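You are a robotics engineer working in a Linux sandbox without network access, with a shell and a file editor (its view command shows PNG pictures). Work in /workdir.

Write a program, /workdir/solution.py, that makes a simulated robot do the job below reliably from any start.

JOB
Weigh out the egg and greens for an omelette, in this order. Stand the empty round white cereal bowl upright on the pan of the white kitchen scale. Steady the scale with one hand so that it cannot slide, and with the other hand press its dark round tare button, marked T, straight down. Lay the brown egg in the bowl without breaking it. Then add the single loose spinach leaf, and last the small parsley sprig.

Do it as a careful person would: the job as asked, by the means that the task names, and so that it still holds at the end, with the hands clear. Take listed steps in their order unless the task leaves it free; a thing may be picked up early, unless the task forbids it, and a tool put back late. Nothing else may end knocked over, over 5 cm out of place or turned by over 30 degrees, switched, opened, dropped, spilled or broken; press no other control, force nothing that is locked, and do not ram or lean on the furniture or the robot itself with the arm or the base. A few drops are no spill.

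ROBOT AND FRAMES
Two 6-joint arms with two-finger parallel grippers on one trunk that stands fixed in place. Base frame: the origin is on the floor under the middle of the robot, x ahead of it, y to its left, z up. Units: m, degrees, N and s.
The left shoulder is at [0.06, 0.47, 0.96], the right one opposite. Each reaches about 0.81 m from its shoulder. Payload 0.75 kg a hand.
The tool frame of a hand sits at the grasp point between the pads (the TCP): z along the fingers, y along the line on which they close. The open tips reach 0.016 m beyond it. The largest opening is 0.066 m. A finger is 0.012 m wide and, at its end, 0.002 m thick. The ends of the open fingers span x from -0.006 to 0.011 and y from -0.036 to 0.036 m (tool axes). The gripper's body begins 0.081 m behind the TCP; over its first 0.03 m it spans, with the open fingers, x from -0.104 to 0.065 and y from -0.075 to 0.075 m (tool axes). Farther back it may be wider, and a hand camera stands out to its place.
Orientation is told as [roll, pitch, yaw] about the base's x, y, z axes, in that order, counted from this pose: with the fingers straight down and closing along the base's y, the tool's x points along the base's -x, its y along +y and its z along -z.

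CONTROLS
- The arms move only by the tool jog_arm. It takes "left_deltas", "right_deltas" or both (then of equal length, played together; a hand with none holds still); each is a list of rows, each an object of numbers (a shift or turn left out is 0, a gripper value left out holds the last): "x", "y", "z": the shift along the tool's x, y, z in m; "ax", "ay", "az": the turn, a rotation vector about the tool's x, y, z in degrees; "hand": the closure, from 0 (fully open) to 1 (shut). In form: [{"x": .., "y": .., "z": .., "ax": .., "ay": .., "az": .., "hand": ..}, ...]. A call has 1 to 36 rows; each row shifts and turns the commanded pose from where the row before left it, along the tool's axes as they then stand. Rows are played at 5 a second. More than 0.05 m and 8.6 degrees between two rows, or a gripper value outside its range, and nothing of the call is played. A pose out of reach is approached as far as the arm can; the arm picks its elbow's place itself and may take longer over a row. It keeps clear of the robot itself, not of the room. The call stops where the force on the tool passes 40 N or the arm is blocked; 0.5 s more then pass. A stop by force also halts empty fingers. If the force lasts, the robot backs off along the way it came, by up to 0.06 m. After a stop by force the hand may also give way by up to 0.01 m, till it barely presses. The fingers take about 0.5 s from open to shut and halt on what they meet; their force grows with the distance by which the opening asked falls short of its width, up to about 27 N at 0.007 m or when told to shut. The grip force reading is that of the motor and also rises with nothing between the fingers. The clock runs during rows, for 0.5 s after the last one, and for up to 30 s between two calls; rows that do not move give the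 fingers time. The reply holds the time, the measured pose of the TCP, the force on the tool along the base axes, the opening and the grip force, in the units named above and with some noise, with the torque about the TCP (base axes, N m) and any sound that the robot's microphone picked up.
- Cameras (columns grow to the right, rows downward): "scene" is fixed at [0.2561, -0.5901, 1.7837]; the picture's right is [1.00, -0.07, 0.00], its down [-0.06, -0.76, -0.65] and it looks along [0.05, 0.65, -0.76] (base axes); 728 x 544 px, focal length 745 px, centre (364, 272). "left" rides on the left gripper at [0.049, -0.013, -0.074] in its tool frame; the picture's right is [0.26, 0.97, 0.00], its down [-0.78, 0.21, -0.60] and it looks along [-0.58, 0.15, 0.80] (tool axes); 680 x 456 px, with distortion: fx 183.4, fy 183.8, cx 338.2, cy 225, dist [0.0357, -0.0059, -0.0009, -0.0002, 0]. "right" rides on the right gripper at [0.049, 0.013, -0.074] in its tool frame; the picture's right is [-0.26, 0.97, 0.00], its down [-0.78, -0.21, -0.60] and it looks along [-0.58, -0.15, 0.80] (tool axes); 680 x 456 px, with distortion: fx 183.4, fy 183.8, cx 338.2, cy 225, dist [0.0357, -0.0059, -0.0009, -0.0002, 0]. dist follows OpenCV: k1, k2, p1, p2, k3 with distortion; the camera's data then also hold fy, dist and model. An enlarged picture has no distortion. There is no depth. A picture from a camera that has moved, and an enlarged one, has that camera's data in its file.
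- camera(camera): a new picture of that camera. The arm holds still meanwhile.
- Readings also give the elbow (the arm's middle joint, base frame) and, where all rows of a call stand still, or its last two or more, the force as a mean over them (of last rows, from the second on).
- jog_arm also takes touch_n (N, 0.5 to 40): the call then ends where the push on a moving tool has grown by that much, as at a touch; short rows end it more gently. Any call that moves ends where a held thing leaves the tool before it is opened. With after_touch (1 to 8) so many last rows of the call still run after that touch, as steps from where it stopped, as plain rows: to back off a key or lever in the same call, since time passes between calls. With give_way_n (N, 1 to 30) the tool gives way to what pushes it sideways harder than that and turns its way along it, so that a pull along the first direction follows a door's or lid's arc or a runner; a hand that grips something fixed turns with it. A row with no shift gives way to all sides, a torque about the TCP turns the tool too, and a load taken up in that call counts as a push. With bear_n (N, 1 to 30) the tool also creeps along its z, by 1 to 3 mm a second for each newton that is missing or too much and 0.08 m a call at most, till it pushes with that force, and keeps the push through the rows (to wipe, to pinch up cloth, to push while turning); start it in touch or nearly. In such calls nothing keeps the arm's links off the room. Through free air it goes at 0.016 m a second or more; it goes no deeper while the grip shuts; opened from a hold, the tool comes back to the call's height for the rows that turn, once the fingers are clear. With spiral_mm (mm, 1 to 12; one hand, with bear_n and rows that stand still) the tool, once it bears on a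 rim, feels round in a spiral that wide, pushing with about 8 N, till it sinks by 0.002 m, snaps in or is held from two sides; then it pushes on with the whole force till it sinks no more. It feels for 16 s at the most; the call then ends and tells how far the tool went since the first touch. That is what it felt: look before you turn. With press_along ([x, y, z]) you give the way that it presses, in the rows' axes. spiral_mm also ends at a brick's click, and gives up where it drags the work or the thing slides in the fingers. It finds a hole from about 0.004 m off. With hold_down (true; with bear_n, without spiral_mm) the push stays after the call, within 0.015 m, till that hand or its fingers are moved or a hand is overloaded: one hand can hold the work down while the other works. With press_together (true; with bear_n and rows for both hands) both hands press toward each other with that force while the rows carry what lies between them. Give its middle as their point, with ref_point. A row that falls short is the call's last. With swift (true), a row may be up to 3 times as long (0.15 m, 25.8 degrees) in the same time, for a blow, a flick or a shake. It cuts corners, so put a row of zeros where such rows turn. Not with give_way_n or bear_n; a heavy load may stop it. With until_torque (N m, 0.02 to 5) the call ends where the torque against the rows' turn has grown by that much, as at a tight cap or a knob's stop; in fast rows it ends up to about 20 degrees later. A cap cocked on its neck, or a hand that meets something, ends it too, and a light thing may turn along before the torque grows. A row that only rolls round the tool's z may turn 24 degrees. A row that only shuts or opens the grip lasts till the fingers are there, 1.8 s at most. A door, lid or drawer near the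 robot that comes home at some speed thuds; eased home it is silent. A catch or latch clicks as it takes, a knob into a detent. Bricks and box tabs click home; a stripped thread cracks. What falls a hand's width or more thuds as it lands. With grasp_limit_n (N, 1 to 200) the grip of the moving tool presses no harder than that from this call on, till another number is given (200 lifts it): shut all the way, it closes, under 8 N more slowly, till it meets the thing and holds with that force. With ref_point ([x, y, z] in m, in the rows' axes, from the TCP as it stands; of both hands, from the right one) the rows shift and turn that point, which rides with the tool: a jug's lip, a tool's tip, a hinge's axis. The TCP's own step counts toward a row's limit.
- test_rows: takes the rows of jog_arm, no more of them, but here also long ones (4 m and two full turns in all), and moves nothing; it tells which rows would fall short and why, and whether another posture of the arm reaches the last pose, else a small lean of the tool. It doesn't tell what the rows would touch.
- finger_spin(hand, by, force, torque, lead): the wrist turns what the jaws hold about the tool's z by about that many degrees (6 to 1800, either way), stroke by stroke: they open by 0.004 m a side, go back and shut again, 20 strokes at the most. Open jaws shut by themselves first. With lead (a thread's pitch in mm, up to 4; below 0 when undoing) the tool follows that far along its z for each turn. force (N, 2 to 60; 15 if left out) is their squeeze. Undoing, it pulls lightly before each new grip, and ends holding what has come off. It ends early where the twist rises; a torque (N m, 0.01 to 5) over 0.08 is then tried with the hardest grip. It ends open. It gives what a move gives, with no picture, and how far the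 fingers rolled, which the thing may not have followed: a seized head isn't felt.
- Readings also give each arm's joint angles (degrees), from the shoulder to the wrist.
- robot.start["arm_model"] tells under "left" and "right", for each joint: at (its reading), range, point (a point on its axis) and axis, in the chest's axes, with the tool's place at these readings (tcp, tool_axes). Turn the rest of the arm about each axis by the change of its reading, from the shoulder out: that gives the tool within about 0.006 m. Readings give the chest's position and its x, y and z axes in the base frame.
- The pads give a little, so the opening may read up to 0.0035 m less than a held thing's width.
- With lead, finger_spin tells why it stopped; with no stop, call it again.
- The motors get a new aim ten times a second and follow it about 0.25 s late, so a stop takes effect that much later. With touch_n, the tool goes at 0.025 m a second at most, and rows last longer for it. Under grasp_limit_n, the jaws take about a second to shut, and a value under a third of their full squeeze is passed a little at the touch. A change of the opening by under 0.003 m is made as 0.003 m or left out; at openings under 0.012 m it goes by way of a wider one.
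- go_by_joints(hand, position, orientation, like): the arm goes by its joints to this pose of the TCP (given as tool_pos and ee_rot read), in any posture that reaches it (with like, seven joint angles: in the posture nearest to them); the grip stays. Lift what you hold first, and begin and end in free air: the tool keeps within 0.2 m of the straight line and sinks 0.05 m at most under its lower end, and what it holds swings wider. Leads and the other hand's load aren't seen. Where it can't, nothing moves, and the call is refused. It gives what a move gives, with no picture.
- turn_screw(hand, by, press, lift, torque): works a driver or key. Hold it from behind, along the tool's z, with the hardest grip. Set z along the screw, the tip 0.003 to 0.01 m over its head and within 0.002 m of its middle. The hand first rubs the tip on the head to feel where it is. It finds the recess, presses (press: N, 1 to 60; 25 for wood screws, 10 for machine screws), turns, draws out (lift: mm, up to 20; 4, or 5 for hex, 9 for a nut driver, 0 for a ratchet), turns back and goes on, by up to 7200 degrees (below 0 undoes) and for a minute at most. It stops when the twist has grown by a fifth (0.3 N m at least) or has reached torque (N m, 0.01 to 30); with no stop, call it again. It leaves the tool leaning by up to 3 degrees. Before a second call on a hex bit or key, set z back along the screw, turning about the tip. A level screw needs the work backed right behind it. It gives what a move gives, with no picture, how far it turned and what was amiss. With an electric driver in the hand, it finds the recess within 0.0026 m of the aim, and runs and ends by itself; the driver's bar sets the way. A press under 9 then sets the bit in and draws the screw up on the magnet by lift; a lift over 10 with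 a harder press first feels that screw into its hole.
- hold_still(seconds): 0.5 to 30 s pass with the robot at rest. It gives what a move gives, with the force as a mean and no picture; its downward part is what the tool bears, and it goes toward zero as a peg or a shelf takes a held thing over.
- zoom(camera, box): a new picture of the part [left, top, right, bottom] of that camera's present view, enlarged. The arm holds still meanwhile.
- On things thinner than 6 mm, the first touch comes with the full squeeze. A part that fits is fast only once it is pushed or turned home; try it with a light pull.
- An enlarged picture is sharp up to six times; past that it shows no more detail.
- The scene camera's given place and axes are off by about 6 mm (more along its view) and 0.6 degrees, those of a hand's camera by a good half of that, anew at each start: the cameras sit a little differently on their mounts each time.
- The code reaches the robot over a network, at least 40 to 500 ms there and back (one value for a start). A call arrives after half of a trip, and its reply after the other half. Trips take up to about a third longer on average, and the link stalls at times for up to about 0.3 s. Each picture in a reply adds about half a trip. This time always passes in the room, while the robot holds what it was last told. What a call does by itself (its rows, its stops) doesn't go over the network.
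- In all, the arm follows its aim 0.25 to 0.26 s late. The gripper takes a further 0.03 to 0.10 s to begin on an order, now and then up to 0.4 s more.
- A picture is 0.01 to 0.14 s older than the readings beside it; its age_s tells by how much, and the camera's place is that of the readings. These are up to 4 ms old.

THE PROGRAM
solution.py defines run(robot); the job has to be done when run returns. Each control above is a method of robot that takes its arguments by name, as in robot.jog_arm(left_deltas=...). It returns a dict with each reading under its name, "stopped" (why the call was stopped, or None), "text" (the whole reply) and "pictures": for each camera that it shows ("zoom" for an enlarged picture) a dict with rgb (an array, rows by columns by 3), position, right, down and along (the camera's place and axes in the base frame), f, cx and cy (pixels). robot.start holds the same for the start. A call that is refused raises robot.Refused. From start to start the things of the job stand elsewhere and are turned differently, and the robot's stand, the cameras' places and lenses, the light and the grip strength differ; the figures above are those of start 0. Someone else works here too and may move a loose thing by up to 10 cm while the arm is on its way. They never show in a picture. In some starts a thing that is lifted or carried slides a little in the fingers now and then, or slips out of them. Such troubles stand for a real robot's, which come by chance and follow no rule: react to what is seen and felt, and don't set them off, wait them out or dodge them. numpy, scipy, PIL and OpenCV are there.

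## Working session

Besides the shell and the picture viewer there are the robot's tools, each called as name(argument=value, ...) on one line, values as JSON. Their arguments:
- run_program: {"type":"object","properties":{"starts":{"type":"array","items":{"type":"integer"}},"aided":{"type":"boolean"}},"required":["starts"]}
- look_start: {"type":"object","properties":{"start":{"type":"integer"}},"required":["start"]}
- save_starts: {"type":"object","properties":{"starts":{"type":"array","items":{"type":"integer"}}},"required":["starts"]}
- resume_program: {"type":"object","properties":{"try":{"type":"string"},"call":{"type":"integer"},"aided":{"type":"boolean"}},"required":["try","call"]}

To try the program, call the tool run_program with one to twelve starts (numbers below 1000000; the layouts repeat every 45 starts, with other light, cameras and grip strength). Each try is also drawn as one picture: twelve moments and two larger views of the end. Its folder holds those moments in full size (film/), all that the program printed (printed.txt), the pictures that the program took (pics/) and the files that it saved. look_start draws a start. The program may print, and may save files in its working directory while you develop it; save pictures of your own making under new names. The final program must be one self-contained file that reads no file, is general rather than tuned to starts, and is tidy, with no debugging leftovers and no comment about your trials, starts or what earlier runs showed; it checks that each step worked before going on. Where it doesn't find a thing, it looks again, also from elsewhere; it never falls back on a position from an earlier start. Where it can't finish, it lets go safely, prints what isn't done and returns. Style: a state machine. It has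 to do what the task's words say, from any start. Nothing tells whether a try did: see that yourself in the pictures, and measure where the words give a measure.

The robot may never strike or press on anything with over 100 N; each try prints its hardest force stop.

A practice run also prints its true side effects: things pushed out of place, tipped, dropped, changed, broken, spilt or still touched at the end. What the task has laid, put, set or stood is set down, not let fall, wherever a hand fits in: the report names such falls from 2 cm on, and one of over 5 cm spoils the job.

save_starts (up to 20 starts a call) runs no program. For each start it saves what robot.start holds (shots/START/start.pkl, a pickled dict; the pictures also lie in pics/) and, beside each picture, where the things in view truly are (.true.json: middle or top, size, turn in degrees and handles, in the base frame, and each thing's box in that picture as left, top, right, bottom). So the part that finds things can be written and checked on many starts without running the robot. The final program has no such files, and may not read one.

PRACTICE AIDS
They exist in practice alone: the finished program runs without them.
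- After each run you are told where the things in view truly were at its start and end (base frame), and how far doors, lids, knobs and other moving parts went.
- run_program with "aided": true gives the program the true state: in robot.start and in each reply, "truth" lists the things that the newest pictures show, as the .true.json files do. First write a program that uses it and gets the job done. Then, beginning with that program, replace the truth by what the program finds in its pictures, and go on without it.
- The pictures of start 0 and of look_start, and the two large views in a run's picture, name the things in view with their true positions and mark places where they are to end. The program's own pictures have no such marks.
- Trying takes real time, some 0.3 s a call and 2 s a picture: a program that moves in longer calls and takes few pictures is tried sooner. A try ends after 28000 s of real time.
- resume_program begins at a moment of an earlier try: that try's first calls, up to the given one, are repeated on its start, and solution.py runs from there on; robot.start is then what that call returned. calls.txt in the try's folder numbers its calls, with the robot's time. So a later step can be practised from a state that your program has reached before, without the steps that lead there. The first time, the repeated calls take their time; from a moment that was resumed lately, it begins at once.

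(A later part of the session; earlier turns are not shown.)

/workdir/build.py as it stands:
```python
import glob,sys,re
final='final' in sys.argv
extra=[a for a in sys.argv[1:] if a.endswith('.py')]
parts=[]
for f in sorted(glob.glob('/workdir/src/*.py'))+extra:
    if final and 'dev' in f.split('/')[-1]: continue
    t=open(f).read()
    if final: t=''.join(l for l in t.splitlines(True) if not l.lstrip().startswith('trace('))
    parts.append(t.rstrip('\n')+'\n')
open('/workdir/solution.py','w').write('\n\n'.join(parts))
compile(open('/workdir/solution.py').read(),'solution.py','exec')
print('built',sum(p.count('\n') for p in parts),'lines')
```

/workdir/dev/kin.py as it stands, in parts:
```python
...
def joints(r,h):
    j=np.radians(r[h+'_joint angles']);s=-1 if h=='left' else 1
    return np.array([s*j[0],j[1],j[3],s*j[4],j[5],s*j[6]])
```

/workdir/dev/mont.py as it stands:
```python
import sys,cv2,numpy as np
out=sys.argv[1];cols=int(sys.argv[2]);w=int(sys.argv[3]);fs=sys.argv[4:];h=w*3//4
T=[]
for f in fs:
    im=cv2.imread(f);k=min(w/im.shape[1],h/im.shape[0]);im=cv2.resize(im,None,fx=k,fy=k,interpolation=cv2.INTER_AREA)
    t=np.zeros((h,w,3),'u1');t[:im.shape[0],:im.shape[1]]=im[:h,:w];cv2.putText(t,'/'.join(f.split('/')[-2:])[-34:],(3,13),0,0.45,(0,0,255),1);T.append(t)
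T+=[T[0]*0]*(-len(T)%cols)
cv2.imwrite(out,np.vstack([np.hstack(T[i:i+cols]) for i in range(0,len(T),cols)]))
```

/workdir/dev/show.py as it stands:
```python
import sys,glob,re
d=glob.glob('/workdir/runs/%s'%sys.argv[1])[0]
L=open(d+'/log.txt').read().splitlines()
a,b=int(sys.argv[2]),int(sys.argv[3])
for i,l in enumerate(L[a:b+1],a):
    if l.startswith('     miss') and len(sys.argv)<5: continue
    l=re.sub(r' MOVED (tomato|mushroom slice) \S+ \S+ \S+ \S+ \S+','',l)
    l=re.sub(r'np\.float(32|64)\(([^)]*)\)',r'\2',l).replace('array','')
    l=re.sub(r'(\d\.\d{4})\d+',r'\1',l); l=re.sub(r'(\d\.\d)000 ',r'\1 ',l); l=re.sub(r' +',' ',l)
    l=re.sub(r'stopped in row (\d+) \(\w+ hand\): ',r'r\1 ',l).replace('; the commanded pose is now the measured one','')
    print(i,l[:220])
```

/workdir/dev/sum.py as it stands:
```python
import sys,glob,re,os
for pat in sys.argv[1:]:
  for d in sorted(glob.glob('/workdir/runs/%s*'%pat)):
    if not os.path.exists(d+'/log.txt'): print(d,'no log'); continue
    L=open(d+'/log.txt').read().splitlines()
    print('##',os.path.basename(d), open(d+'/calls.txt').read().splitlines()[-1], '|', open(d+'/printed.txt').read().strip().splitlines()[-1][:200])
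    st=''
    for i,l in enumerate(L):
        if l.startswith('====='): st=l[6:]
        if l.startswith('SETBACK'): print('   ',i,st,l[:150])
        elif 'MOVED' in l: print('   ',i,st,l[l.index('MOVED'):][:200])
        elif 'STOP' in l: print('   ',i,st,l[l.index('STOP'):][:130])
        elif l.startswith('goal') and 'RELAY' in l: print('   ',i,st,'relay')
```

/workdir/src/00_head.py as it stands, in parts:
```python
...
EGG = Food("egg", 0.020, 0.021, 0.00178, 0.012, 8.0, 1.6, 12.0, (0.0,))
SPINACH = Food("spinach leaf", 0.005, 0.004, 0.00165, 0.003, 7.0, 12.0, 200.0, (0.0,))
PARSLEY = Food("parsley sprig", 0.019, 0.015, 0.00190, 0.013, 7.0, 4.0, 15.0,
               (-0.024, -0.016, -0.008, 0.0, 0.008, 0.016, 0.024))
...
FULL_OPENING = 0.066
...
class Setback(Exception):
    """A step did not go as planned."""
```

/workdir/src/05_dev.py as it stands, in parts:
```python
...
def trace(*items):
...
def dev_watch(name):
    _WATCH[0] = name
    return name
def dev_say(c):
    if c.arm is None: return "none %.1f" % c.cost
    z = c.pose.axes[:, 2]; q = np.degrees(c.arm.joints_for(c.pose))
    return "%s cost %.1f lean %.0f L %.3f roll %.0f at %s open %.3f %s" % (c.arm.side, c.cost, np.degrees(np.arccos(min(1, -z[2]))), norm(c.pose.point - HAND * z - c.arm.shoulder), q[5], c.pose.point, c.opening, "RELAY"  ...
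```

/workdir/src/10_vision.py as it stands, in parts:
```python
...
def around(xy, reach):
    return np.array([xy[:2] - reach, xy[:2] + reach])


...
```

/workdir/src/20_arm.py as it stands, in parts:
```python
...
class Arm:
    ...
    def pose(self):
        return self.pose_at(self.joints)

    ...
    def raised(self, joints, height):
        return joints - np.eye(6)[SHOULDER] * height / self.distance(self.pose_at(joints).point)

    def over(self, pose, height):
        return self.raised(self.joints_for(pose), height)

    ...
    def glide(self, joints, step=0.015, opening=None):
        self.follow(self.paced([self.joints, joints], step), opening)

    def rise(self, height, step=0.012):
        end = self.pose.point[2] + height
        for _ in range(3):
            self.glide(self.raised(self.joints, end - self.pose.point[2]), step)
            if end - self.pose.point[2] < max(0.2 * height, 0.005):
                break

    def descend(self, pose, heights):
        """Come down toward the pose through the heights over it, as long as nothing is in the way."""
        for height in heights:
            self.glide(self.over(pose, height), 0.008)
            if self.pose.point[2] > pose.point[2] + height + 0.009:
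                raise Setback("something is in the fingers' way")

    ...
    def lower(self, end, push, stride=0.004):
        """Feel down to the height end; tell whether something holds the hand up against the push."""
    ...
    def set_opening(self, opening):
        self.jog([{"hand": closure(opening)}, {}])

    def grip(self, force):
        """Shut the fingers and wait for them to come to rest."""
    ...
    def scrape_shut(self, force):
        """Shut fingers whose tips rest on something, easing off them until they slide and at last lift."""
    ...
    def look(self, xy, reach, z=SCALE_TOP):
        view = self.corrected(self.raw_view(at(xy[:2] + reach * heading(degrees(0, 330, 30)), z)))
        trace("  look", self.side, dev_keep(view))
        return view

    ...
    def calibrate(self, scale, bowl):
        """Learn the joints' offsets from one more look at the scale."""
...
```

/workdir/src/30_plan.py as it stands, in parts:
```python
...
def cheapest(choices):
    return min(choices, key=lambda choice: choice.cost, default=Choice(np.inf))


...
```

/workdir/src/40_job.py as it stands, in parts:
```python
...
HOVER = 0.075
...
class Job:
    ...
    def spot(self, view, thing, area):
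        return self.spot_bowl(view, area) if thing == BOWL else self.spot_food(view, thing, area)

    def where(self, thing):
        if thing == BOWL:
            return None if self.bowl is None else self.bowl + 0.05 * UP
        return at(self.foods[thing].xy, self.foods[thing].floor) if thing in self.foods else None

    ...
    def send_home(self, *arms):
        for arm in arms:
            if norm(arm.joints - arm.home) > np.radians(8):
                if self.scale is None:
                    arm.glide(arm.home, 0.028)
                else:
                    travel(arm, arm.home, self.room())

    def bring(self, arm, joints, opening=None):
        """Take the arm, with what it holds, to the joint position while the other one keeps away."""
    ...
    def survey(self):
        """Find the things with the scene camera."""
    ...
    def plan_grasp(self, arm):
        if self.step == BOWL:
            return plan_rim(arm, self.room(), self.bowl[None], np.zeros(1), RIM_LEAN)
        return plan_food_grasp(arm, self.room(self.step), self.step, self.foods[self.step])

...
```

```bash
cd /workdir && grep -h "STOP" runs/01[5-8]*/log.txt | sed 's/.*STOP/STOP/' | cut -c1-160 | sort | uniq -c | sort -rn | head -20; python3 dev/sum.py 017 | cut -c1-220; cat dev/leaf.py
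```

```text
      1 STOP stopped in row 9 (right hand): the held thing left the tool; the commanded pose is now the measured one | [0.335, -0.041, 0.932] tilt 30 MOVED parsley spri
      1 STOP stopped in row 6 (right hand): the held thing left the tool; the commanded pose is now the measured one | [0.364, -0.099, 0.904] tilt 9
      1 STOP stopped in row 6 (right hand): the held thing left the tool; the commanded pose is now the measured one | [0.286, 0.168, 0.921] tilt 21
      1 STOP stopped in row 4 (right hand): the held thing left the tool; the commanded pose is now the measured one | [0.371, -0.09, 0.904] tilt 9
      1 STOP stopped in row 4 (right hand): the held thing left the tool; the commanded pose is now the measured one | [0.367, -0.085, 0.904] tilt 9
      1 STOP stopped in row 4 (right hand): the held thing left the tool; the commanded pose is now the measured one | [0.365, -0.106, 0.904] tilt 9
      1 STOP stopped in row 4 (right hand): the held thing left the tool; the commanded pose is now the measured one | [0.354, -0.084, 0.904] tilt 10
      1 STOP stopped in row 4 (right hand): the held thing left the tool; the commanded pose is now the measured one | [0.344, -0.077, 0.904] tilt 10
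      1 STOP stopped in row 4 (right hand): the held thing left the tool; the commanded pose is now the measured one | [0.337, -0.081, 0.904] tilt 10
      1 STOP stopped in row 4 (right hand): the held thing left the tool; the commanded pose is now the measured one | [0.328, -0.079, 0.904] tilt 10
      1 STOP stopped in row 4 (right hand): the held thing left the tool; the commanded pose is now the measured one | [0.266, -0.142, 0.904] tilt 10
      1 STOP stopped in row 4 (left hand): the held thing left the tool; the commanded pose is now the measured one | [0.268, -0.113, 0.904] tilt 10
      1 STOP stopped in row 3 (right hand): the held thing left the tool; the commanded pose is now the measured one | [0.345, -0.081, 0.904] tilt 10
      1 STOP stopped in row 3 (right hand): the held thing left the tool; the commanded pose is now the measured one | [0.294, -0.231, 0.904] tilt 10
      1 STOP stopped in row 3 (right hand): the held thing left the tool; the commanded pose is now the measured one | [0.269, -0.136, 0.904] tilt 10
      1 STOP stopped in row 3 (left hand): the held thing left the tool; the commanded pose is now the measured one | [0.47, 0.031, 0.985] tilt 65 MOVED spinach leaf [0
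      1 STOP stopped in row 1 (right hand): the held thing left the tool; the commanded pose is now the measured one | [0.481, -0.088, 0.945] tilt 65
      1 STOP stopped in row 1 (right hand): the held thing left the tool; the commanded pose is now the measured one | [0.336, -0.079, 0.904] tilt 10
      1 STOP stopped in row 1 (right hand): the held thing left the tool; the commanded pose is now the measured one | [0.33, -0.078, 0.904] tilt 2
      1 STOP stopped in row 1 (right hand): the held thing left the tool; the commanded pose is now the measured one | [0.329, -0.076, 0.904] tilt 6
## 017_start10 176 315.0 s jog_arm | All done.
    236 PLACE spinach leaf STOP stopped in row 1 (right hand): the held thing left the tool; the commanded pose is now the measured one | [0.481, -0.088, 0.9
    237 PLACE spinach leaf SETBACK the right arm was stopped
    313 PICK parsley sprig STOP stopped in row 6 (right hand): the held thing left the tool; the commanded pose is now the measured one | [0.286, 0.168, 0.92
    314 PICK parsley sprig SETBACK the right arm was stopped
## 017_start11 147 244.1 s zoom | All done.
    290 PLACE parsley sprig MOVED egg [0.48, -0.042, 0.945]->[0.475, -0.036, 0.946] MOVED spinach leaf [0.456, -0.033, 0.945]->[0.451, -0.033, 0.946]
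    294 PLACE parsley sprig MOVED egg [0.475, -0.036, 0.946]->[0.478, -0.04, 0.945] MOVED spinach leaf [0.451, -0.033, 0.946]->[0.452, -0.027, 0.937]
## 017_start13 244 342.0 s jog_arm | Not done: adding the spinach leaf; adding the parsley sprig.
    212 PICK spinach leaf STOP stopped in row 4 (right hand): the held thing left the tool; the commanded pose is now the measured one | [0.328, -0.079, 0.9
    213 PICK spinach leaf SETBACK the right arm was stopped
    249 PICK spinach leaf STOP stopped in row 4 (right hand): the held thing left the tool; the commanded pose is now the measured one | [0.337, -0.081, 0.9
    250 PICK spinach leaf SETBACK the right arm was stopped
    284 PICK spinach leaf STOP stopped in row 3 (right hand): the held thing left the tool; the commanded pose is now the measured one | [0.345, -0.081, 0.9
    285 PICK spinach leaf SETBACK the right arm was stopped
    320 PICK spinach leaf STOP stopped in row 4 (right hand): the held thing left the tool; the commanded pose is now the measured one | [0.354, -0.084, 0.9
    321 PICK spinach leaf SETBACK the right arm was stopped
    357 PICK spinach leaf STOP stopped in row 4 (right hand): the held thing left the tool; the commanded pose is now the measured one | [0.367, -0.085, 0.9
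    358 PICK spinach leaf SETBACK the right arm was stopped
    396 PICK spinach leaf STOP stopped in row 4 (right hand): the held thing left the tool; the commanded pose is now the measured one | [0.371, -0.09, 0.90
    397 PICK spinach leaf SETBACK the right arm was stopped
    438 PICK spinach leaf STOP stopped in row 6 (right hand): the held thing left the tool; the commanded pose is now the measured one | [0.364, -0.099, 0.9
    439 PICK spinach leaf SETBACK the right arm was stopped
    478 PICK spinach leaf STOP stopped in row 4 (right hand): the held thing left the tool; the commanded pose is now the measured one | [0.365, -0.106, 0.9
    479 PICK spinach leaf SETBACK the right arm was stopped
## 017_start9 139 272.2 s jog_arm | All done.
    238 PLACE spinach leaf MOVED spinach leaf [0.527, -0.079, 0.946]->[0.523, -0.078, 0.935]
import sys,glob,re
for d in sorted(glob.glob('/workdir/runs/%s*'%sys.argv[1])):
    L=open(d+'/log.txt').read().splitlines()
    blocks=[];cur=None
    for l in L:
        if l.startswith('====='):
            cur=[l]; blocks.append(cur)
        elif cur is not None: cur.append(l)
    for k,b in enumerate(blocks):
        if b[0].startswith('===== PICK spinach'):
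            g=[l for l in b if l.startswith('grasp')][-1]
            out=[]
            for l in b:
                m=re.match(r'  jog \w+ \S+ (\d+) \[\s*(\S+)\s+(\S+)\s+(\S+?)\s*\].* o (\S+)',l)
                if m and float(m[4])<0.9245: out.append('%.1f/%.0f'%(float(m[4])*1000-900,float(m[5])*1000))
                if l.startswith('at grasp'): out.append('G')
            ok = not any('SETBACK' in l for l in b+blocks[k+1])
            print(d[-10:], 'OK  ' if ok else 'FAIL', re.search(r'lean.*roll \S+',g)[0], ' '.join(out))
```

```bash
cd /workdir && python3 dev/show.py 017_start10 195 262 | cut -c1-200
```

```text
195 grasp right cost 9.5 lean 0 L 0.466 roll -4 at [ 0.2726 -0.0869 0.918 ] open 0.062 0.0397
196  jog right 155.4 4 [ 0.2719 -0.0874 0.9944] L 0.466 F 19 3.0 o 0.0658 | [0.276, -0.09, 0.904] tilt 10
198  look right v015
199 food spinach leaf (([ 0.2699, -0.0903]), 62, 0.057, 0.04, True, 0.9)
200 grasp right cost 0.0 lean 0 L 0.464 roll -3 at [ 0.271 -0.088 0.918] open 0.062 0.0396
201  jog right 157.1 4 [ 0.2714 -0.0859 0.9619] L 0.464 F 5 4.6 o 0.0628 | [0.276, -0.09, 0.904] tilt 10
203  jog right 158.4 3 [ 0.2729 -0.088 0.9494] L 0.464 F 18 -4.7 o 0.0628 | [0.276, -0.09, 0.904] tilt 10
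205  jog right 159.7 3 [ 0.2713 -0.0867 0.9397] L 0.465 F 14 -0.2 o 0.0628 | [0.276, -0.09, 0.904] tilt 10
207  jog right 161.0 3 [ 0.2716 -0.0857 0.9288] L 0.465 F 7 3.5 o 0.0628 | [0.276, -0.09, 0.904] tilt 10
209  jog right 161.9 1 [ 0.2715 -0.0859 0.9231] L 0.465 F 13 -0.8 o 0.0628 | [0.276, -0.09, 0.904] tilt 10
210  jog right 162.8 1 [ 0.2707 -0.0856 0.9201] L 0.465 F 8 1.5 o 0.0628 | [0.276, -0.09, 0.904] tilt 10
211  jog right 163.7 1 [ 0.2714 -0.0863 0.916 ] L 0.465 F 13 -1.0 o 0.0628 | [0.276, -0.09, 0.904] tilt 10
212  jog right 164.5 1 [ 0.2715 -0.0863 0.9156] L 0.465 F 17 3.9 o 0.0628 | [0.276, -0.09, 0.904] tilt 10
213  jog right 165.6 1 [ 0.2716 -0.0862 0.9156] L 0.466 F 14 11.5 o 0.0628 | [0.276, -0.09, 0.904] tilt 10
214  jog right 166.4 1 [ 0.2718 -0.086 0.9155] L 0.466 F 20 13.3 o 0.0624 | [0.276, -0.09, 0.904] tilt 10
215 at grasp [ 0.7701 2.0261 -2.5325]
216  jog right 167.3 1 [ 0.2716 -0.0861 0.9156] L 0.466 F 13 -0.4 o 0.0628 | [0.276, -0.09, 0.904] tilt 10
217  jog right 169.6 1 [ 0.272 -0.0854 0.9154] L 0.466 F 3 0.6 o 0.0388 | [0.274, -0.089, 0.904] tilt 10
218  jog right 170.5 1 [ 0.272 -0.0855 0.9154] L 0.466 F 1 0.6 o 0.0388 | [0.274, -0.089, 0.904] tilt 10
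219  jog right 171.4 1 [ 0.2719 -0.0855 0.9154] L 0.466 F 5 1.3 o 0.0388 | [0.274, -0.089, 0.904] tilt 10
220  jog right 172.2 1 [ 0.2719 -0.0855 0.9154] L 0.466 F 13 3.5 o 0.0388 | [0.274, -0.089, 0.904] tilt 10
221  jog right 173.1 1 [ 0.272 -0.0856 0.9154] L 0.466 F 9 -2.2 o 0.0388 | [0.274, -0.089, 0.904] tilt 10
222  jog right 174.0 1 [ 0.2716 -0.0854 0.9156] L 0.466 F 5 -3.9 o 0.0388 | [0.274, -0.089, 0.904] tilt 10
223  jog right 174.9 1 [ 0.2718 -0.0855 0.9157] L 0.466 F 15 -2.3 o 0.0388 | [0.274, -0.089, 0.904] tilt 10
224  jog right 175.7 1 [ 0.2718 -0.0856 0.9158] L 0.466 F 8 -6.3 o 0.0388 | [0.274, -0.089, 0.904] tilt 10
225  jog right 176.6 1 [ 0.2728 -0.0861 0.9181] L 0.466 F 12 -4.9 o 0.0388 | [0.275, -0.089, 0.906] tilt 10
226  jog right 178.5 6 [ 0.272 -0.0853 0.9503] L 0.466 F 13 -1.8 o 0.0388 | [0.275, -0.088, 0.938] tilt 14
228 ===== PLACE spinach leaf
229 goal right cost 9.1 lean 6 L 0.571 roll -2 at [ 0.4515 -0.0839 0.9761] open 0.049 2268
230  jog right 182.2 13 [ 0.4458 -0.0919 1.0598] L 0.572 F 29 -11.3 o 0.0388 | [0.449, -0.093, 1.047] tilt 24
232  look right v016
233 bowl [(0.6707, ([ 0.4693, -0.0642, 0.918 ]))]
234  jog right 184.6 7 [ 0.4496 -0.0858 0.9969] L 0.569 F 7 1.8 o 0.0386 | [0.451, -0.089, 0.983] tilt 17
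236  jog right 185.8 3 [ 0.4496 -0.0853 0.9953] L 0.570 F 11 -4.3 o 0.0218 STOP r1 the held thing left the tool | [0.481, -0.088, 0.945] tilt 65
237 SETBACK the right arm was stopped
238 ===== RECOVER spinach leaf
239  jog right 187.1 3 [ 0.4483 -0.0866 1.0112] L 0.569 F 32 8.7 o 0.0 | [0.481, -0.088, 0.945] tilt 65
241  jog right 188.5 2 [ 0.4473 -0.0871 1.0125] L 0.569 F 11 -9.0 o 0.0200 | [0.481, -0.088, 0.945] tilt 65
242 ===== NEXT spinach leaf
243 ===== LOOK spinach leaf
244  jog right 190.8 8 [ 0.2815 -0.0715 1.054 ] L 0.542 F 23 6.1 o 0.0660 | [0.481, -0.088, 0.945] tilt 65
246  look right v017
247 scale (Scale(xy=([ 0.4483, -0.0584]), angle=3.1292), 0.6607)
248 food spinach leaf None
249  jog right 193.1 6 [ 0.2593 -0.109 1.1639] L 0.561 F 9 -8.6 o 0.0660 | [0.481, -0.088, 0.945] tilt 65
251  look right v018
252 scale (Scale(xy=([ 0.4501, -0.0575]), angle=3.1266), 0.7734)
253 bowl [(0.6941, ([ 0.4703, -0.0642, 0.918 ]))]
254 food spinach leaf None
255  jog right 197.2 15 [ 0.3125 -0.4715 1.1477] L 0.468 F 17 11.2 o 0.0660 | [0.481, -0.088, 0.945] tilt 65
257  look scene v019
258 scale None
259 bowl [(0.9756, ([ 0.4718, -0.0632, 0.918 ]))]
260 food spinach leaf None
261  jog left 201.5 16 [0.3548 0.1016 1.1615] L 0.553 F 19 -10.8 o 0.0660 | [0.481, -0.088, 0.945] tilt 65
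```

```bash
cd /workdir && grep -h RESULT runs/018*/log.txt | cut -c1-200; cat shots/13/pics/000_scene.true.json | python3 -c "
import json,sys
d=json.load(sys.stdin)
d=d if isinstance(d,list) else d.get('things',d)
for t in d: print(t)" | cut -c1-420
```

```text
RESULT 2.5000 0 touch -0.5 lift 0.5 open 36.8 shift [3. 0. 6.] tilt 19 20 z 0.9240 yaw -102.0000 angle 71 OK
RESULT 2.5000 -3 touch 1.0 lift 0.6 open 38.6 shift [3. 0. 0.] tilt 10 3 z 0.9040 yaw -100.0000 angle 73 FAIL
RESULT 2.5000 3 touch 1.4 lift 0.6 open 39.2 shift [ 2. -1.  1.] tilt 6 8 z 0.9200 yaw -101.0000 angle 73 OK
RESULT 2.5000 -6 touch 3.1 lift 1.2 open 29.5 shift [ 6. -1.  0.] tilt 3 10 z 0.9040 yaw -101.0000 angle 72 FAIL
RESULT 2.5000 6 touch 3.0 lift 0.6 open 30.0 shift [-2.  1.  0.] tilt 6 10 z 0.9040 yaw -104.0000 angle 69 FAIL
RESULT 1.2000 -3 touch 1.2 lift 0.7 open 39.8 shift [3. 0. 0.] tilt 9 10 z 0.9170 yaw -104.0000 angle 70 OK
RESULT 1.2000 3 touch 1.4 lift 0.9 open 40.0 shift [-3.  0.  0.] tilt 1 3 z 0.9040 yaw -104.0000 angle 70 FAIL
RESULT 5 -3 the right arm was stopped
RESULT 5 3 touch 2.6 lift 2.7 open 16.4 shift [4. 1. 0.] tilt 9 10 z 0.9040 yaw -100.0000 angle 72 FAIL
RESULT 5 0 touch 0.8 lift 0.6 open 38.4 shift [2. 0. 1.] tilt 11 10 z 0.9040 yaw -102.0000 angle 72 FAIL
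RESULT 2.5000 0 touch -2.0 lift 1.6 open 39.5 shift [3. 4. 1.] tilt 10 10 z 0.9190 yaw -45.0000 angle 129 OK
RESULT 2.5000 -3 touch -1.2 lift 0.7 open 39.5 shift [4. 4. 0.] tilt 8 8 z 0.9190 yaw -45.0000 angle 128 OK
RESULT 2.5000 3 touch -0.6 lift 1.0 open 39.5 shift [-1. -1.  1.] tilt 10 11 z 0.9220 yaw -44.0000 angle 129 OK
RESULT 2.5000 -6 touch 0.4 lift 0.6 open 36.2 shift [3. 3. 0.] tilt 1 2 z 0.9040 yaw -44.0000 angle 130 FAIL
RESULT 2.5000 6 touch 0.9 lift 1.1 open 27.1 shift [-5. -3.  0.] tilt 7 10 z 0.9040 yaw -45.0000 angle 128 FAIL
RESULT 1.2000 -3 touch -1.4 lift 1.2 open 40.1 shift [ 0. -1.  2.] tilt 10 10 z 0.9180 yaw -45.0000 angle 129 OK
RESULT 1.2000 3 the right arm was stopped
{'name': 'cereal bowl', 'centre': [0.45, 0.202, 0.934], 'size': [0.15, 0.148, 0.068], 'yaw': -7.0, 'tilt': 0, 'foot_top_z': [0.9, 0.968], 'box': [372, 391, 535, 529]}
{'name': 'kitchen scale pan', 'top': [0.471, -0.048, 0.918], 'size': [0.146, 0.14], 'yaw': 180.0}
{'name': 'kitchen scale', 'centre': [0.471, -0.03, 0.909], 'size': [0.17, 0.22, 0.018], 'yaw': 180.0, 'tilt': 0, 'foot_top_z': [0.9, 0.918], 'box': [114, 343, 362, 512]}
{'name': 'kitchen scale tare button', 'centre': [0.416, 0.056, 0.919], 'handles': [[0.416, 0.056, 0.921]], 'moves': 'slides', 'axis': [0.0, 0.0, -1.0], 'now': -0.0, 'shut_open': [0.0, 0.002], 'box': [327, 402, 344, 416]}
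{'name': 'egg', 'centre': [0.299, -0.203, 0.919], 'size': [0.042, 0.042, 0.055], 'yaw': -22.0, 'tilt': 98, 'foot_top_z': [0.888, 0.95], 'box': [192, 270, 228, 303]}
{'name': 'spinach leaf', 'centre': [0.318, -0.077, 0.904], 'size': [0.063, 0.042, 0.008], 'yaw': -102.0, 'tilt': 10, 'foot_top_z': [0.894, 0.913], 'box': [262, 319, 299, 342]}
{'name': 'parsley sprig', 'centre': [0.296, 0.261, 0.921], 'size': [0.092, 0.075, 0.038], 'yaw': 171.0, 'tilt': 21, 'foot_top_z': [0.882, 0.959], 'box': [517, 368, 578, 444]}
{'name': 'top right island drawer', 'centre': [0.477, 0.07, 0.779], 'handles': [[0.232, 0.07, 0.797]], 'moves': 'slides', 'axis': [-1.0, 0.0, 0.0], 'now': 0.0, 'shut_open': [0.0, 0.475]}
```

```bash
cd /workdir && sed -i 's/0.00165, 0.003, 7.0, 12.0/0.00165, 0.003, 2.5, 12.0/; s/0.00190, 0.013, 7.0, 4.0/0.00190, 0.013, 4.5, 4.0/' src/00_head.py && grep -n "Food(" src/00_head.py && cat > dev/e7.py <<'EOF'
def run(robot):
    global SPINACH, PARSLEY
    job = Job(robot); job.survey(); job.calibrate()
    for food, forces in ((SPINACH, (1.5, 2.5, 3.5, 1.5, 2.5, 3.5)), (PARSLEY, (3, 4.5, 7))):
      job.step = food; dev_watch(food.name)
      job.look()
      def truth():
        r = [t for t in robot.hold_still(seconds=0.5)["truth"] if t["name"] == food.name]
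        return r[0] if r else dict(centre=[0, 0, 0], tilt=-1, yaw=0)
      for force in forces:
       try:
        grasp = cheapest(map(job.plan_grasp, job.arms)); arm = grasp.arm
        job.bring(arm, arm.over(grasp.pose, HOVER), FULL_OPENING)
        place = job.where(food); job.spot(arm.look(place, 0.09, place[2]), food, around(place, 0.09))
        grasp = job.plan_grasp(arm); t0 = truth(); pose = grasp.pose
        arm.glide(arm.over(pose, 0.045), opening=grasp.opening)
        arm.descend(pose, (0.025, 0.012))
        if food is SPINACH:
            arm.lower(pose.point[2] - 0.025, 0.006); z0 = arm.pose.point[2]
            arm.scrape_shut(force)
        else:
            arm.descend(pose, (0.0,)); z0 = arm.pose.point[2]; arm.grip(force)
        o = arm.opening; stage = 0; ts = [truth()]
        try:
            arm.rise(0.016, 0.006); ts.append(truth()); stage = 1
            if ts[-1]["centre"][2] - t0["centre"][2] < 0.006: raise Setback("not lifted")
            here = arm.joints.copy()
            for k in range(2):
                arm.glide(arm.raised(here, 0.06) + np.array([0.12, 0, 0, 0, 0, 0.6]) * (1 if k else -1), 0.018); ts.append(truth()); stage += 1
                arm.glide(here, 0.018)
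            ts.append(truth()); stage = 9
        except Setback: pass
        trace("RESULT", food.name[:4], force, "stage", stage, "touch %.1f" % ((z0 - pose.point[2]) * 1000), "open %.1f->%.1f" % (o * 1000, arm.opening * 1000), "tilts", t0["tilt"], [t["tilt"] for t in ts], dev_say(grasp)[:34])
        if arm.pose.point[2] > z0 + 0.03: arm.glide(here, 0.018)
        arm.lower(z0 + 0.003, 0.005); arm.set_opening(min(0.066, o + 0.02)); arm.rise(0.06)
       except Setback as e:
        trace("RESULT", food.name[:4], force, e); arm.rise(0.06)
       if stage < 9: job.look()
    job.send_home(*job.arms)
EOF
python3 build.py dev/e7.py
```

```text
60:EGG = Food("egg", 0.020, 0.021, 0.00178, 0.012, 8.0, 1.6, 12.0, (0.0,))
61:SPINACH = Food("spinach leaf", 0.005, 0.004, 0.00165, 0.003, 2.5, 12.0, 200.0, (0.0,))
62:PARSLEY = Food("parsley sprig", 0.019, 0.015, 0.00190, 0.013, 4.5, 4.0, 15.0,
built 1852 lines
```

run_program(starts=[13,15,16,17,19,21], aided=true)

```text
start 13: the program ran to its end; ended at 383 s after 291 calls; force stops 0; side effects: none; picture: runs/019_start13/film.png
truly, at the start (base frame, m): cereal bowl middle [0.45, 0.202, 0.934], turned -7.0 degrees; kitchen scale pan top [0.471, -0.048, 0.918], turned 180.0 degrees; kitchen scale middle [0.471, -0.03, 0.909], turned 180.0 degrees; kitchen scale tare button middle [0.416, 0.056, 0.919], slid to -0.0 (shut 0.0, open 0.002); egg middle [0.299, -0.203, 0.919], turned -22.0 degrees; spinach leaf middle [0.318, -0.077, 0.904], turned -102.0 degrees; parsley sprig middle [0.296, 0.261, 0.921], turned 171.0 degrees; top right island drawer middle [0.477, 0.07, 0.779], slid to 0.0 (shut 0.0, open 0.475)
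truly, at the end (base frame, m): cereal bowl middle [0.45, 0.202, 0.934], turned -7.0 degrees; kitchen scale pan top [0.471, -0.048, 0.918], turned 180.0 degrees; kitchen scale middle [0.471, -0.03, 0.909], turned 180.0 degrees; kitchen scale tare button middle [0.416, 0.056, 0.919], slid to -0.0 (shut 0.0, open 0.002); egg middle [0.299, -0.203, 0.919], turned -22.0 degrees; spinach leaf middle [0.318, -0.082, 0.904], turned -99.0 degrees; parsley sprig middle [0.287, 0.261, 0.921], turned 174.0 degrees; square dinner plate middle [0.659, 0.503, 0.914], turned -83.0 degrees
truly, parts that move: kitchen scale tare button slides from 0 (shut) to 2 (open) mm: -0 at the start, -0 to -0 on the way, -0 at the end; top right island drawer slides from 0 (shut) to 475 (open) mm: 0 at the start, 0 to 0 on the way, 0 at the end; dial turns from 0 (shut) to 355 (open) degrees: 0 at the start, 0 to 0 on the way, 0 at the end; second right island drawer slides from 0 (shut) to 475 (open) mm: 0 at the start, 0 to 0 on the way, 0 at the end

start 15: the program ran to its end; ended at 377 s after 297 calls; force stops 0; side effects: parsley sprig broken; picture: runs/019_start15/film.png
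truly, at the start (base frame, m): cereal bowl middle [0.481, 0.144, 0.934], turned -73.0 degrees; kitchen scale pan top [0.535, -0.078, 0.918], turned -103.0 degrees; kitchen scale middle [0.517, -0.074, 0.909], turned -103.0 degrees; kitchen scale tare button middle [0.421, -0.108, 0.919], slid to -0.0 (shut 0.0, open 0.002); egg middle [0.511, -0.246, 0.919], turned 112.0 degrees; spinach leaf middle [0.313, -0.157, 0.904], turned 14.0 degrees; parsley sprig middle [0.327, 0.107, 0.921], turned -117.0 degrees
truly, at the end (base frame, m): cereal bowl middle [0.481, 0.144, 0.934], turned -73.0 degrees; kitchen scale pan top [0.535, -0.078, 0.918], turned -103.0 degrees; kitchen scale middle [0.517, -0.074, 0.909], turned -103.0 degrees; kitchen scale tare button middle [0.421, -0.108, 0.919], slid to -0.0 (shut 0.0, open 0.002); egg middle [0.511, -0.246, 0.919], turned 112.0 degrees; spinach leaf middle [0.326, -0.165, 0.904], turned 46.0 degrees; parsley sprig middle [0.361, 0.125, 0.904], turned -31.0 degrees; china garlic spoon middle [0.635, 0.645, 0.916], turned -59.0 degrees
truly, parts that move: kitchen scale tare button slides from 0 (shut) to 2 (open) mm: -0 at the start, -0 to -0 on the way, -0 at the end; top right island drawer slides from 0 (shut) to 475 (open) mm: 0 at the start, 0 to 0 on the way, 0 at the end; dial turns from 0 (shut) to 355 (open) degrees: 0 at the start, 0 to 0 on the way, 0 at the end; second right island drawer slides from 0 (shut) to 475 (open) mm: 0 at the start, 0 to 0 on the way, 0 at the end

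start 16: the program ran to its end; ended at 475 s after 292 calls; force stops 0; side effects: none; picture: runs/019_start16/film.png
truly, at the start (base frame, m): cereal bowl middle [0.478, 0.307, 0.934], turned 89.0 degrees; kitchen scale pan top [0.502, 0.057, 0.918], turned 162.0 degrees; kitchen scale middle [0.508, 0.074, 0.909], turned 162.0 degrees; kitchen scale tare button middle [0.482, 0.173, 0.919], slid to -0.0 (shut 0.0, open 0.002); egg middle [0.542, -0.167, 0.919], turned 112.0 degrees; spinach leaf middle [0.331, -0.203, 0.904], turned -81.0 degrees; parsley sprig middle [0.318, 0.173, 0.921], turned 75.0 degrees
truly, at the end (base frame, m): cereal bowl middle [0.478, 0.307, 0.934], turned 89.0 degrees; kitchen scale pan top [0.502, 0.057, 0.918], turned 162.0 degrees; kitchen scale middle [0.508, 0.074, 0.909], turned 162.0 degrees; kitchen scale tare button middle [0.482, 0.173, 0.919], slid to -0.0 (shut 0.0, open 0.002); egg middle [0.542, -0.167, 0.919], turned 112.0 degrees; spinach leaf middle [0.343, -0.196, 0.904], turned -80.0 degrees; parsley sprig middle [0.315, 0.171, 0.921], turned 93.0 degrees
truly, parts that move: kitchen scale tare button slides from 0 (shut) to 2 (open) mm: -0 at the start, -0 to -0 on the way, -0 at the end; top right island drawer slides from 0 (shut) to 475 (open) mm: 0 at the start, 0 to 0 on the way, 0 at the end; dial turns from 0 (shut) to 355 (open) degrees: 0 at the start, 0 to 0 on the way, 0 at the end; second right island drawer slides from 0 (shut) to 475 (open) mm: 0 at the start, 0 to 0 on the way, 0 at the end

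start 17: the program ran to its end; ended at 434 s after 300 calls; force stops 0; side effects: none; picture: runs/019_start17/film.png
truly, at the start (base frame, m): cereal bowl middle [0.48, 0.25, 0.934], turned -90.0 degrees; kitchen scale pan top [0.406, 0.059, 0.918], turned -82.0 degrees; kitchen scale middle [0.388, 0.057, 0.909], turned -82.0 degrees; kitchen scale tare button middle [0.31, -0.009, 0.919], slid to -0.0 (shut 0.0, open 0.002); egg middle [0.524, -0.13, 0.919], turned 79.0 degrees; spinach leaf middle [0.419, -0.101, 0.904], turned -65.0 degrees; parsley sprig middle [0.313, 0.259, 0.921], turned 63.0 degrees
truly, at the end (base frame, m): cereal bowl middle [0.48, 0.25, 0.934], turned -90.0 degrees; kitchen scale pan top [0.485, 0.076, 0.918], turned -83.0 degrees; kitchen scale middle [0.467, 0.074, 0.909], turned -83.0 degrees; kitchen scale tare button middle [0.388, 0.01, 0.919], slid to -0.0 (shut 0.0, open 0.002); egg middle [0.524, -0.13, 0.919], turned 79.0 degrees; spinach leaf middle [0.421, -0.099, 0.904], turned -63.0 degrees; parsley sprig middle [0.311, 0.253, 0.921], turned 75.0 degrees
truly, parts that move: kitchen scale tare button slides from 0 (shut) to 2 (open) mm: -0 at the start, -0 to -0 on the way, -0 at the end; top right island drawer slides from 0 (shut) to 475 (open) mm: 0 at the start, 0 to 0 on the way, 0 at the end; second right island drawer slides from 0 (shut) to 475 (open) mm: 0 at the start, 0 to 0 on the way, 0 at the end

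start 19: the program ran to its end; ended at 457 s after 299 calls; force stops 0; side effects: none; picture: runs/019_start19/film.png
truly, at the start (base frame, m): cereal bowl middle [0.366, 0.208, 0.934], turned -148.0 degrees; kitchen scale pan top [0.468, -0.11, 0.918], turned -90.0 degrees; kitchen scale middle [0.45, -0.11, 0.909], turned -90.0 degrees; kitchen scale tare button middle [0.364, -0.165, 0.919], slid to -0.0 (shut 0.0, open 0.002); egg middle [0.405, -0.225, 0.919], turned -142.0 degrees; spinach leaf middle [0.272, -0.188, 0.904], turned -36.0 degrees; parsley sprig middle [0.265, -0.03, 0.921], turned 84.0 degrees; top right island drawer middle [0.477, -0.08, 0.779], slid to 0.0 (shut 0.0, open 0.475)
truly, at the end (base frame, m): cereal bowl middle [0.366, 0.208, 0.934], turned -148.0 degrees; kitchen scale pan top [0.468, -0.11, 0.918], turned -90.0 degrees; kitchen scale middle [0.45, -0.11, 0.909], turned -90.0 degrees; kitchen scale tare button middle [0.364, -0.165, 0.919], slid to -0.0 (shut 0.0, open 0.002); egg middle [0.405, -0.225, 0.919], turned -142.0 degrees; spinach leaf middle [0.279, -0.182, 0.904], turned -35.0 degrees; parsley sprig middle [0.259, -0.017, 0.921], turned 93.0 degrees; china garlic spoon middle [0.585, 0.545, 0.916], turned -59.0 degrees; china salt spoon middle [0.636, 0.569, 0.916], turned -57.0 degrees; mushroom slice middle [0.659, 0.636, 0.955], turned -180.0 degrees; mushroom slice middle [0.667, 0.634, 0.962], turned -27.0 degrees; square dinner plate middle [0.659, 0.352, 0.914], turned -83.0 degrees; mushroom slice middle [0.658, 0.669, 0.953], turned -144.0 degrees; mushroom slice middle [0.666, 0.674, 0.959], turned 174.0 degrees
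truly, parts that move: kitchen scale tare button slides from 0 (shut) to 2 (open) mm: -0 at the start, -0 to -0 on the way, -0 at the end; top right island drawer slides from 0 (shut) to 475 (open) mm: 0 at the start, 0 to 0 on the way, 0 at the end; dial turns from 0 (shut) to 355 (open) degrees: 0 at the start, 0 to 0 on the way, 0 at the end; second right island drawer slides from 0 (shut) to 475 (open) mm: 0 at the start, 0 to 0 on the way, 0 at the end

start 21: the program crashed; ended at 15 s after 12 calls; force stops 0; side effects: none; picture: runs/019_start21/film.png
truly, at the start (base frame, m): cereal bowl middle [0.417, 0.177, 0.934], turned -91.0 degrees; kitchen scale pan top [0.468, -0.01, 0.918], turned -90.0 degrees; kitchen scale middle [0.45, -0.01, 0.909], turned -90.0 degrees; kitchen scale tare button middle [0.364, -0.065, 0.919], slid to -0.0 (shut 0.0, open 0.002); egg middle [0.464, -0.194, 0.919], turned 75.0 degrees; spinach leaf middle [0.373, -0.231, 0.904], turned -57.0 degrees; parsley sprig middle [0.277, 0.156, 0.921], turned 84.0 degrees; top right island drawer middle [0.477, 0.02, 0.779], slid to 0.0 (shut 0.0, open 0.475)
truly, at the end (base frame, m): cereal bowl middle [0.417, 0.177, 0.934], turned -91.0 degrees; kitchen scale pan top [0.468, -0.01, 0.918], turned -90.0 degrees; kitchen scale middle [0.45, -0.01, 0.909], turned -90.0 degrees; kitchen scale tare button middle [0.364, -0.065, 0.919], slid to -0.0 (shut 0.0, open 0.002); egg middle [0.464, -0.194, 0.919], turned 75.0 degrees; spinach leaf middle [0.373, -0.231, 0.904], turned -57.0 degrees; parsley sprig middle [0.277, 0.156, 0.921], turned 84.0 degrees; square dinner plate middle [0.659, 0.453, 0.914], turned -83.0 degrees; china salt spoon middle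 [0.635, 0.669, 0.916], turned -57.0 degrees
truly, parts that move: kitchen scale tare button slides from 0 (shut) to 2 (open) mm: -0 at the start, -0 to -0 on the way, -0 at the end; top right island drawer slides from 0 (shut) to 475 (open) mm: 0 at the start, 0 to 0 on the way, 0 at the end; dial turns from 0 (shut) to 355 (open) degrees: 0 at the start, 0 to 0 on the way, 0 at the end
Traceback (most recent call last):
  File "solution.py", line 1828, in run
    job = Job(robot); job.survey(); job.calibrate()
                                    ~~~~~~~~~~~~~^^
  File "solution.py", line 1553, in calibrate
    raise Setback(f"the {arm.side} hand did not see the scale where it was expected")
<run_path>.Setback: the right hand did not see the scale where it was expected
```

```bash
cd /workdir && for d in runs/019*; do echo $d; grep -h RESULT $d/log.txt | cut -c8-170; done; python3 dev/sum.py 019 | grep -v STOP | cut -c1-200; grep -v "miss" runs/019_start21/log.txt | cut -c1-200
```

```text
runs/019_start13
spin 1.5000 stage 9 touch -0.3 open 39.3->39.3 tilts 10 [10, 11, 17, 18, 11] right cost 0.0 lean 0 L 0.488 roll
spin 2.5000 stage 9 touch -0.1 open 39.3->39.3 tilts 10 [10, 11, 17, 19, 11] right cost 0.0 lean 0 L 0.487 roll
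spin 3.5000 stage 9 touch -0.4 open 39.2->39.2 tilts 10 [10, 11, 17, 19, 11] right cost 0.0 lean 0 L 0.484 roll
spin 1.5000 stage 9 touch 0.0 open 39.8->39.8 tilts 10 [10, 11, 16, 19, 10] right cost 0.0 lean 0 L 0.484 roll
spin 2.5000 stage 9 touch -0.1 open 39.5->39.5 tilts 10 [10, 12, 17, 19, 12] right cost 0.0 lean 0 L 0.482 roll
spin 3.5000 stage 9 touch -0.3 open 39.2->39.2 tilts 10 [10, 11, 16, 19, 11] right cost 0.0 lean 0 L 0.485 roll
pars 3 stage 9 touch 1.0 open 32.1->32.1 tilts 21 [21, 18, 11, 13, 18] left cost 0.2 lean 0 L 0.364 roll 
pars 4.5000 stage 9 touch 0.7 open 32.8->32.8 tilts 21 [21, 18, 12, 12, 18] left cost 0.1 lean 0 L 0.361 roll 
pars 7 stage 9 touch 0.3 open 32.3->32.3 tilts 21 [21, 18, 12, 11, 18] left cost 0.1 lean 0 L 0.360 roll 
runs/019_start15
spin 1.5000 stage 9 touch -2.8 open 39.8->39.8 tilts 10 [10, 8, 2, 11, 8] right cost 0.0 lean 0 L 0.428 roll
spin 2.5000 stage 9 touch -2.9 open 39.5->39.5 tilts 10 [10, 8, 1, 11, 7] right cost 0.0 lean 0 L 0.427 roll
spin 3.5000 stage 9 touch -2.9 open 39.8->39.8 tilts 10 [10, 8, 1, 10, 9] right cost 0.0 lean 0 L 0.430 roll
spin 1.5000 stage 3 touch -2.5 open 39.8->19.9 tilts 10 [9, 8, 2, 10] right cost 0.0 lean 0 L 0.429 roll
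spin 2.5000 stage 9 touch -2.4 open 39.5->39.5 tilts 9 [8, 6, 6, 8, 5] right cost 0.0 lean 0 L 0.431 roll
spin 3.5000 stage 9 touch -2.7 open 39.8->39.8 tilts 9 [9, 8, 4, 6, 8] right cost 0.0 lean 0 L 0.432 roll
pars 3 stage 1 touch -1.0 open 33.0->16.2 tilts 21 [21, 20] left cost 0.0 lean 0 L 0.462 roll 
pars 4.5000 stage 2 touch -3.3 open 33.3->14.3 tilts 153 [156, 158, 156] left cost 0.0 lean 0 L 0.452 roll 
pars 7 stage 9 touch 0.7 open 24.9->24.9 tilts 115 [135, 135, 130, 142, 135] left cost 0.2 lean 0 L 0.465 roll 
runs/019_start16
spin 1.5000 stage 9 touch -1.4 open 39.8->39.8 tilts 10 [10, 11, 14, 20, 11] right cost 0.0 lean 0 L 0.426 roll
spin 2.5000 stage 9 touch -1.3 open 39.1->39.1 tilts 10 [11, 13, 20, 22, 13] right cost 0.0 lean 0 L 0.428 roll
spin 3.5000 stage 9 touch -1.6 open 39.3->39.3 tilts 10 [10, 11, 15, 20, 11] right cost 0.0 lean 0 L 0.429 roll
spin 1.5000 stage 9 touch -1.5 open 40.3->40.3 tilts 10 [10, 11, 14, 19, 11] right cost 0.0 lean 0 L 0.431 roll
spin 2.5000 stage 9 touch -1.4 open 39.6->39.6 tilts 10 [10, 11, 14, 19, 11] right cost 0.0 lean 0 L 0.432 roll
spin 3.5000 stage 9 touch -1.4 open 39.3->39.3 tilts 10 [10, 11, 14, 20, 11] right cost 0.0 lean 0 L 0.435 roll
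pars 3 stage 9 touch -1.7 open 27.8->27.8 tilts 21 [21, 21, 16, 26, 21] left cost 0.0 lean 0 L 0.429 roll 
pars 4.5000 stage 9 touch 0.6 open 25.1->25.1 tilts 21 [21, 20, 13, 25, 20] left cost 0.0 lean 0 L 0.432 roll 
pars 7 stage 9 touch -0.0 open 30.4->29.7 tilts 21 [21, 19, 13, 24, 20] left cost 0.0 lean 0 L 0.435 roll 
runs/019_start17
spin 1.5000 stage 9 touch -0.6 open 39.7->39.7 tilts 10 [10, 10, 12, 16, 11] right cost 0.1 lean 0 L 0.534 roll
spin 2.5000 stage 9 touch -0.6 open 39.2->39.2 tilts 10 [10, 10, 11, 17, 10] right cost 0.1 lean 0 L 0.535 roll
spin 3.5000 stage 9 touch -1.2 open 39.8->39.8 tilts 10 [10, 10, 11, 17, 10] right cost 0.1 lean 0 L 0.536 roll
spin 1.5000 stage 9 touch -0.9 open 39.6->39.6 tilts 10 [10, 11, 14, 18, 8] right cost 0.1 lean 0 L 0.539 roll
spin 2.5000 stage 9 touch -0.9 open 39.4->39.4 tilts 10 [10, 10, 11, 16, 10] right cost 0.1 lean 0 L 0.537 roll
spin 3.5000 stage 9 touch -1.0 open 39.0->39.0 tilts 10 [10, 10, 11, 17, 11] right cost 0.1 lean 0 L 0.535 roll
pars 3 stage 9 touch -1.0 open 25.4->24.9 tilts 21 [21, 21, 18, 29, 20] left cost 0.0 lean 0 L 0.375 roll 
pars 4.5000 stage 9 touch 0.7 open 32.2->32.2 tilts 21 [21, 21, 19, 30, 21] left cost 0.0 lean 0 L 0.379 roll 
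pars 7 stage 9 touch 1.1 open 32.4->30.2 tilts 21 [21, 21, 19, 30, 20] left cost 0.0 lean 0 L 0.380 roll 
runs/019_start19
spin 1.5000 stage 9 touch -1.2 open 39.9->39.9 tilts 10 [10, 10, 10, 19, 9] right cost 0.2 lean 0 L 0.385 roll
spin 2.5000 stage 9 touch -1.5 open 39.6->39.6 tilts 10 [10, 10, 10, 19, 10] right cost 0.2 lean 0 L 0.388 roll
spin 3.5000 stage 9 touch -1.6 open 39.6->39.6 tilts 10 [10, 10, 10, 19, 10] right cost 0.2 lean 0 L 0.388 roll
spin 1.5000 stage 9 touch -1.6 open 40.3->40.3 tilts 10 [9, 10, 11, 18, 10] right cost 0.3 lean 0 L 0.386 roll
spin 2.5000 stage 9 touch -1.4 open 39.6->39.6 tilts 10 [10, 10, 10, 19, 10] right cost 0.2 lean 0 L 0.391 roll
spin 3.5000 stage 9 touch -1.7 open 39.6->39.6 tilts 10 [10, 10, 10, 19, 10] right cost 0.3 lean 0 L 0.392 roll
pars 3 stage 9 touch 0.9 open 31.0->30.7 tilts 21 [21, 22, 30, 28, 23] right cost 0.2 lean 0 L 0.490 roll
pars 4.5000 stage 9 touch 0.1 open 31.7->31.7 tilts 21 [21, 23, 30, 28, 22] right cost 0.2 lean 0 L 0.494 roll
pars 7 stage 9 touch 3.0 open 29.0->29.0 tilts 21 [20, 22, 28, 27, 22] right cost 0.2 lean 0 L 0.498 roll
runs/019_start21
scale (Scale(xy=array([ 0.4539, -0.0012]), angle=np.float64(3.1479952240877127)), np.float32(0.9709953))
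bowl [(np.float64(0.4008220036824544), array([0.4205, 0.1935, 0.9   ]))]
food egg (array([ 0.4692, -0.1899]), 161, np.float64(0.058), np.float64(0.045), True, 0.9)
food spinach leaf (array([ 0.3797, -0.2315]), 121, np.float64(0.062), np.float64(0.042), True, 0.9)
food parsley sprig (array([0.2815, 0.1391]), 164, np.float64(0.077), np.float64(0.035), False, 0.9)
mount right [-0.0029 -0.0007  0.0019]
  jog left 4.8000 15 [0.3202 0.4721 1.1485] L 0.467 F 16 9.7000 o 0.0660   
  jog right 7.4000 10 [ 0.3744 -0.0973  1.1717] L 0.557 F 12 9.5000 o 0.0660   
  look right v001
sight right 0.4444 [-0.0015 -7.7388 -2.1674] [-1.5775  1.1976  3.7329]
  jog right 9.2000 5 [ 0.4129 -0.0484  1.0974] L 0.569 F 24 -9.8000 o 0.0660   
  look right v002
sight right 0.4553 [ 3.3288 -9.8125 -7.2301] [-0.0438  5.6546  3.5063]
  jog right 10.9000 4 [ 0.4202 -0.0948  1.1319] L 0.557 F 25 11.8000 o 0.0660   
  look right v003
sight right 0.4434 [-1.28   -1.5694 -8.6778] [2.6085 2.6811 4.6789]
  jog right 13.0000 7 [ 0.3666 -0.0523  1.1274] L 0.555 F 8 -2.7000 o 0.0660   
  look right v004
sight right 0.4438 [-5.4155 -9.9242  9.2942] [-2.6357 11.401   2.255 ]
  jog right 14.8000 5 [ 0.3585 -0.1131  1.2093] L 0.566 F 9 -9.3000 o 0.0660   
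  look right v005
sight right 0.9702 [-14.36    -7.5712  -4.0206] [-0.8412  1.3204  4.0107]
calibrate right 2.3899 [ 0.9  0.   0.3 -2.7 -1.5  4.2] [-3.031  6.731]Traceback (most recent call last):
  File "/workdir/dev/sum.py", line 6, in <module>
    print('##',os.path.basename(d), open(d+'/calls.txt').read().splitlines()[-1], '|', open(d+'/printed.txt').read().strip().splitlines()[-1][:200])
                                                                                       ~~~~~~~~~~~~~~~~~~~~~~~~~~~~~~~~~~~~~~~~~~~~~~~~~~^^^^
IndexError: list index out of range
```

```bash
cd /workdir && sed -i "s/open(d+'\/printed.txt').read().strip().splitlines()\[-1\]\[:200\]/(open(d+'\/printed.txt').read().strip().splitlines() or [''])[-1][:200]/" dev/sum.py && python3 dev/sum.py 019 | cut -c1-200; python3 dev/mont.py /tmp/m.png 3 520 runs/019_start21/v001.jpg runs/019_start21/v002.jpg runs/019_start21/v005.jpg; head -30 runs/019_start17/log.txt | grep -v miss | cut -c1-220
```

```text
## 019_start13 291 383.4 s jog_arm | 
## 019_start15 297 377.3 s jog_arm | 
    189  STOP stopped in row 8 (right hand): the held thing left the tool; the commanded pose is now the measured one | [0.321, -0.155, 0.9
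    308  MOVED parsley sprig [0.328, 0.109, 0.938]->[0.362, 0.143, 0.907]
    339  STOP stopped in row 5 (left hand): the held thing left the tool; the commanded pose is now the measured one | [0.337, 0.138, 0.931
## 019_start16 292 474.3 s jog_arm | 
## 019_start17 300 434.4 s jog_arm | 
    78  MOVED kitchen scale [0.388, 0.057, 0.909]->[0.396, 0.059, 0.909]
    80  MOVED kitchen scale [0.396, 0.059, 0.909]->[0.467, 0.074, 0.909]
## 019_start19 299 457.2 s jog_arm | 
## 019_start21 12 14.9 s zoom | <run_path>.Setback: the right hand did not see the scale where it was expected
scale (Scale(xy=array([0.3864, 0.0555]), angle=np.float64(3.2859189407859133)), np.float32(0.8112765))
bowl [(np.float64(0.56748046875), array([0.476, 0.253, 0.9  ]))]
food egg (array([ 0.523 , -0.1326]), 163, np.float64(0.056), np.float64(0.043), True, 0.9)
food spinach leaf (array([ 0.4193, -0.1077]), 113, np.float64(0.063), np.float64(0.041), True, 0.9)
food parsley sprig (array([0.3037, 0.2284]), 145, np.float64(0.084), np.float64(0.033), False, 0.9)
mount right [ 0.0017 -0.0017 -0.0046]
  jog left 4.4000 11 [0.3212 0.4706 1.1503] L 0.469 F 17 10.8000 o 0.0660   
  jog right 8.7000 18 [ 0.3215 -0.0466  1.1628] L 0.562 F 20 -10.1000 o 0.0660   
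  look right v001
sight right 1.0000 [ 1.3672 -6.4933 -6.0766] [-1.7922  0.5915  1.5326]
calibrate right 0.8926 [ 0.4 -0.7  0.8 -0.4 -1.7  1.9] [-5.3158 -0.918 ]
  jog right 11.0000 5 [ 0.3477 -0.0066  1.098 ] L 0.559 F 5 5.3000 o 0.0660   
  look right v002
sight right 0.8155 [-0.6211 -0.3202  1.197 ] [-0.5051  0.3072  0.1236]
calibrate right 1.7663 [ 0.2 -0.6  1.  -0.4 -2.1  1.8] [-6.8949 -1.9416]
mount left [-0.0022 -0.0002 -0.0016]
  jog right 16.8000 20 [ 0.3139 -0.4761  1.1464] L 0.466 F 14 7.9000 o 0.0660   
  jog left 20.4000 14 [0.3187 0.1418 1.1704] L 0.522 F 19 -11.8000 o 0.0660   
  look left v003
sight left 0.9733 [24.9446 15.7782 -2.9128] [ 4.4219 -3.2764 -2.1042]
calibrate left 2.7380 [ 1.4 -1.   1.1 -4.6 -1.2 -2.3] [-6.7678  2.2302]
  jog left 22.8000 5 [0.3638 0.0812 1.1088] L 0.566 F 27 -13.9000 o 0.0660   
  look left v004
sight left 0.9034 [-1.0791 -0.7528  0.6543] [-0.0026 -0.0381 -0.0674]
```

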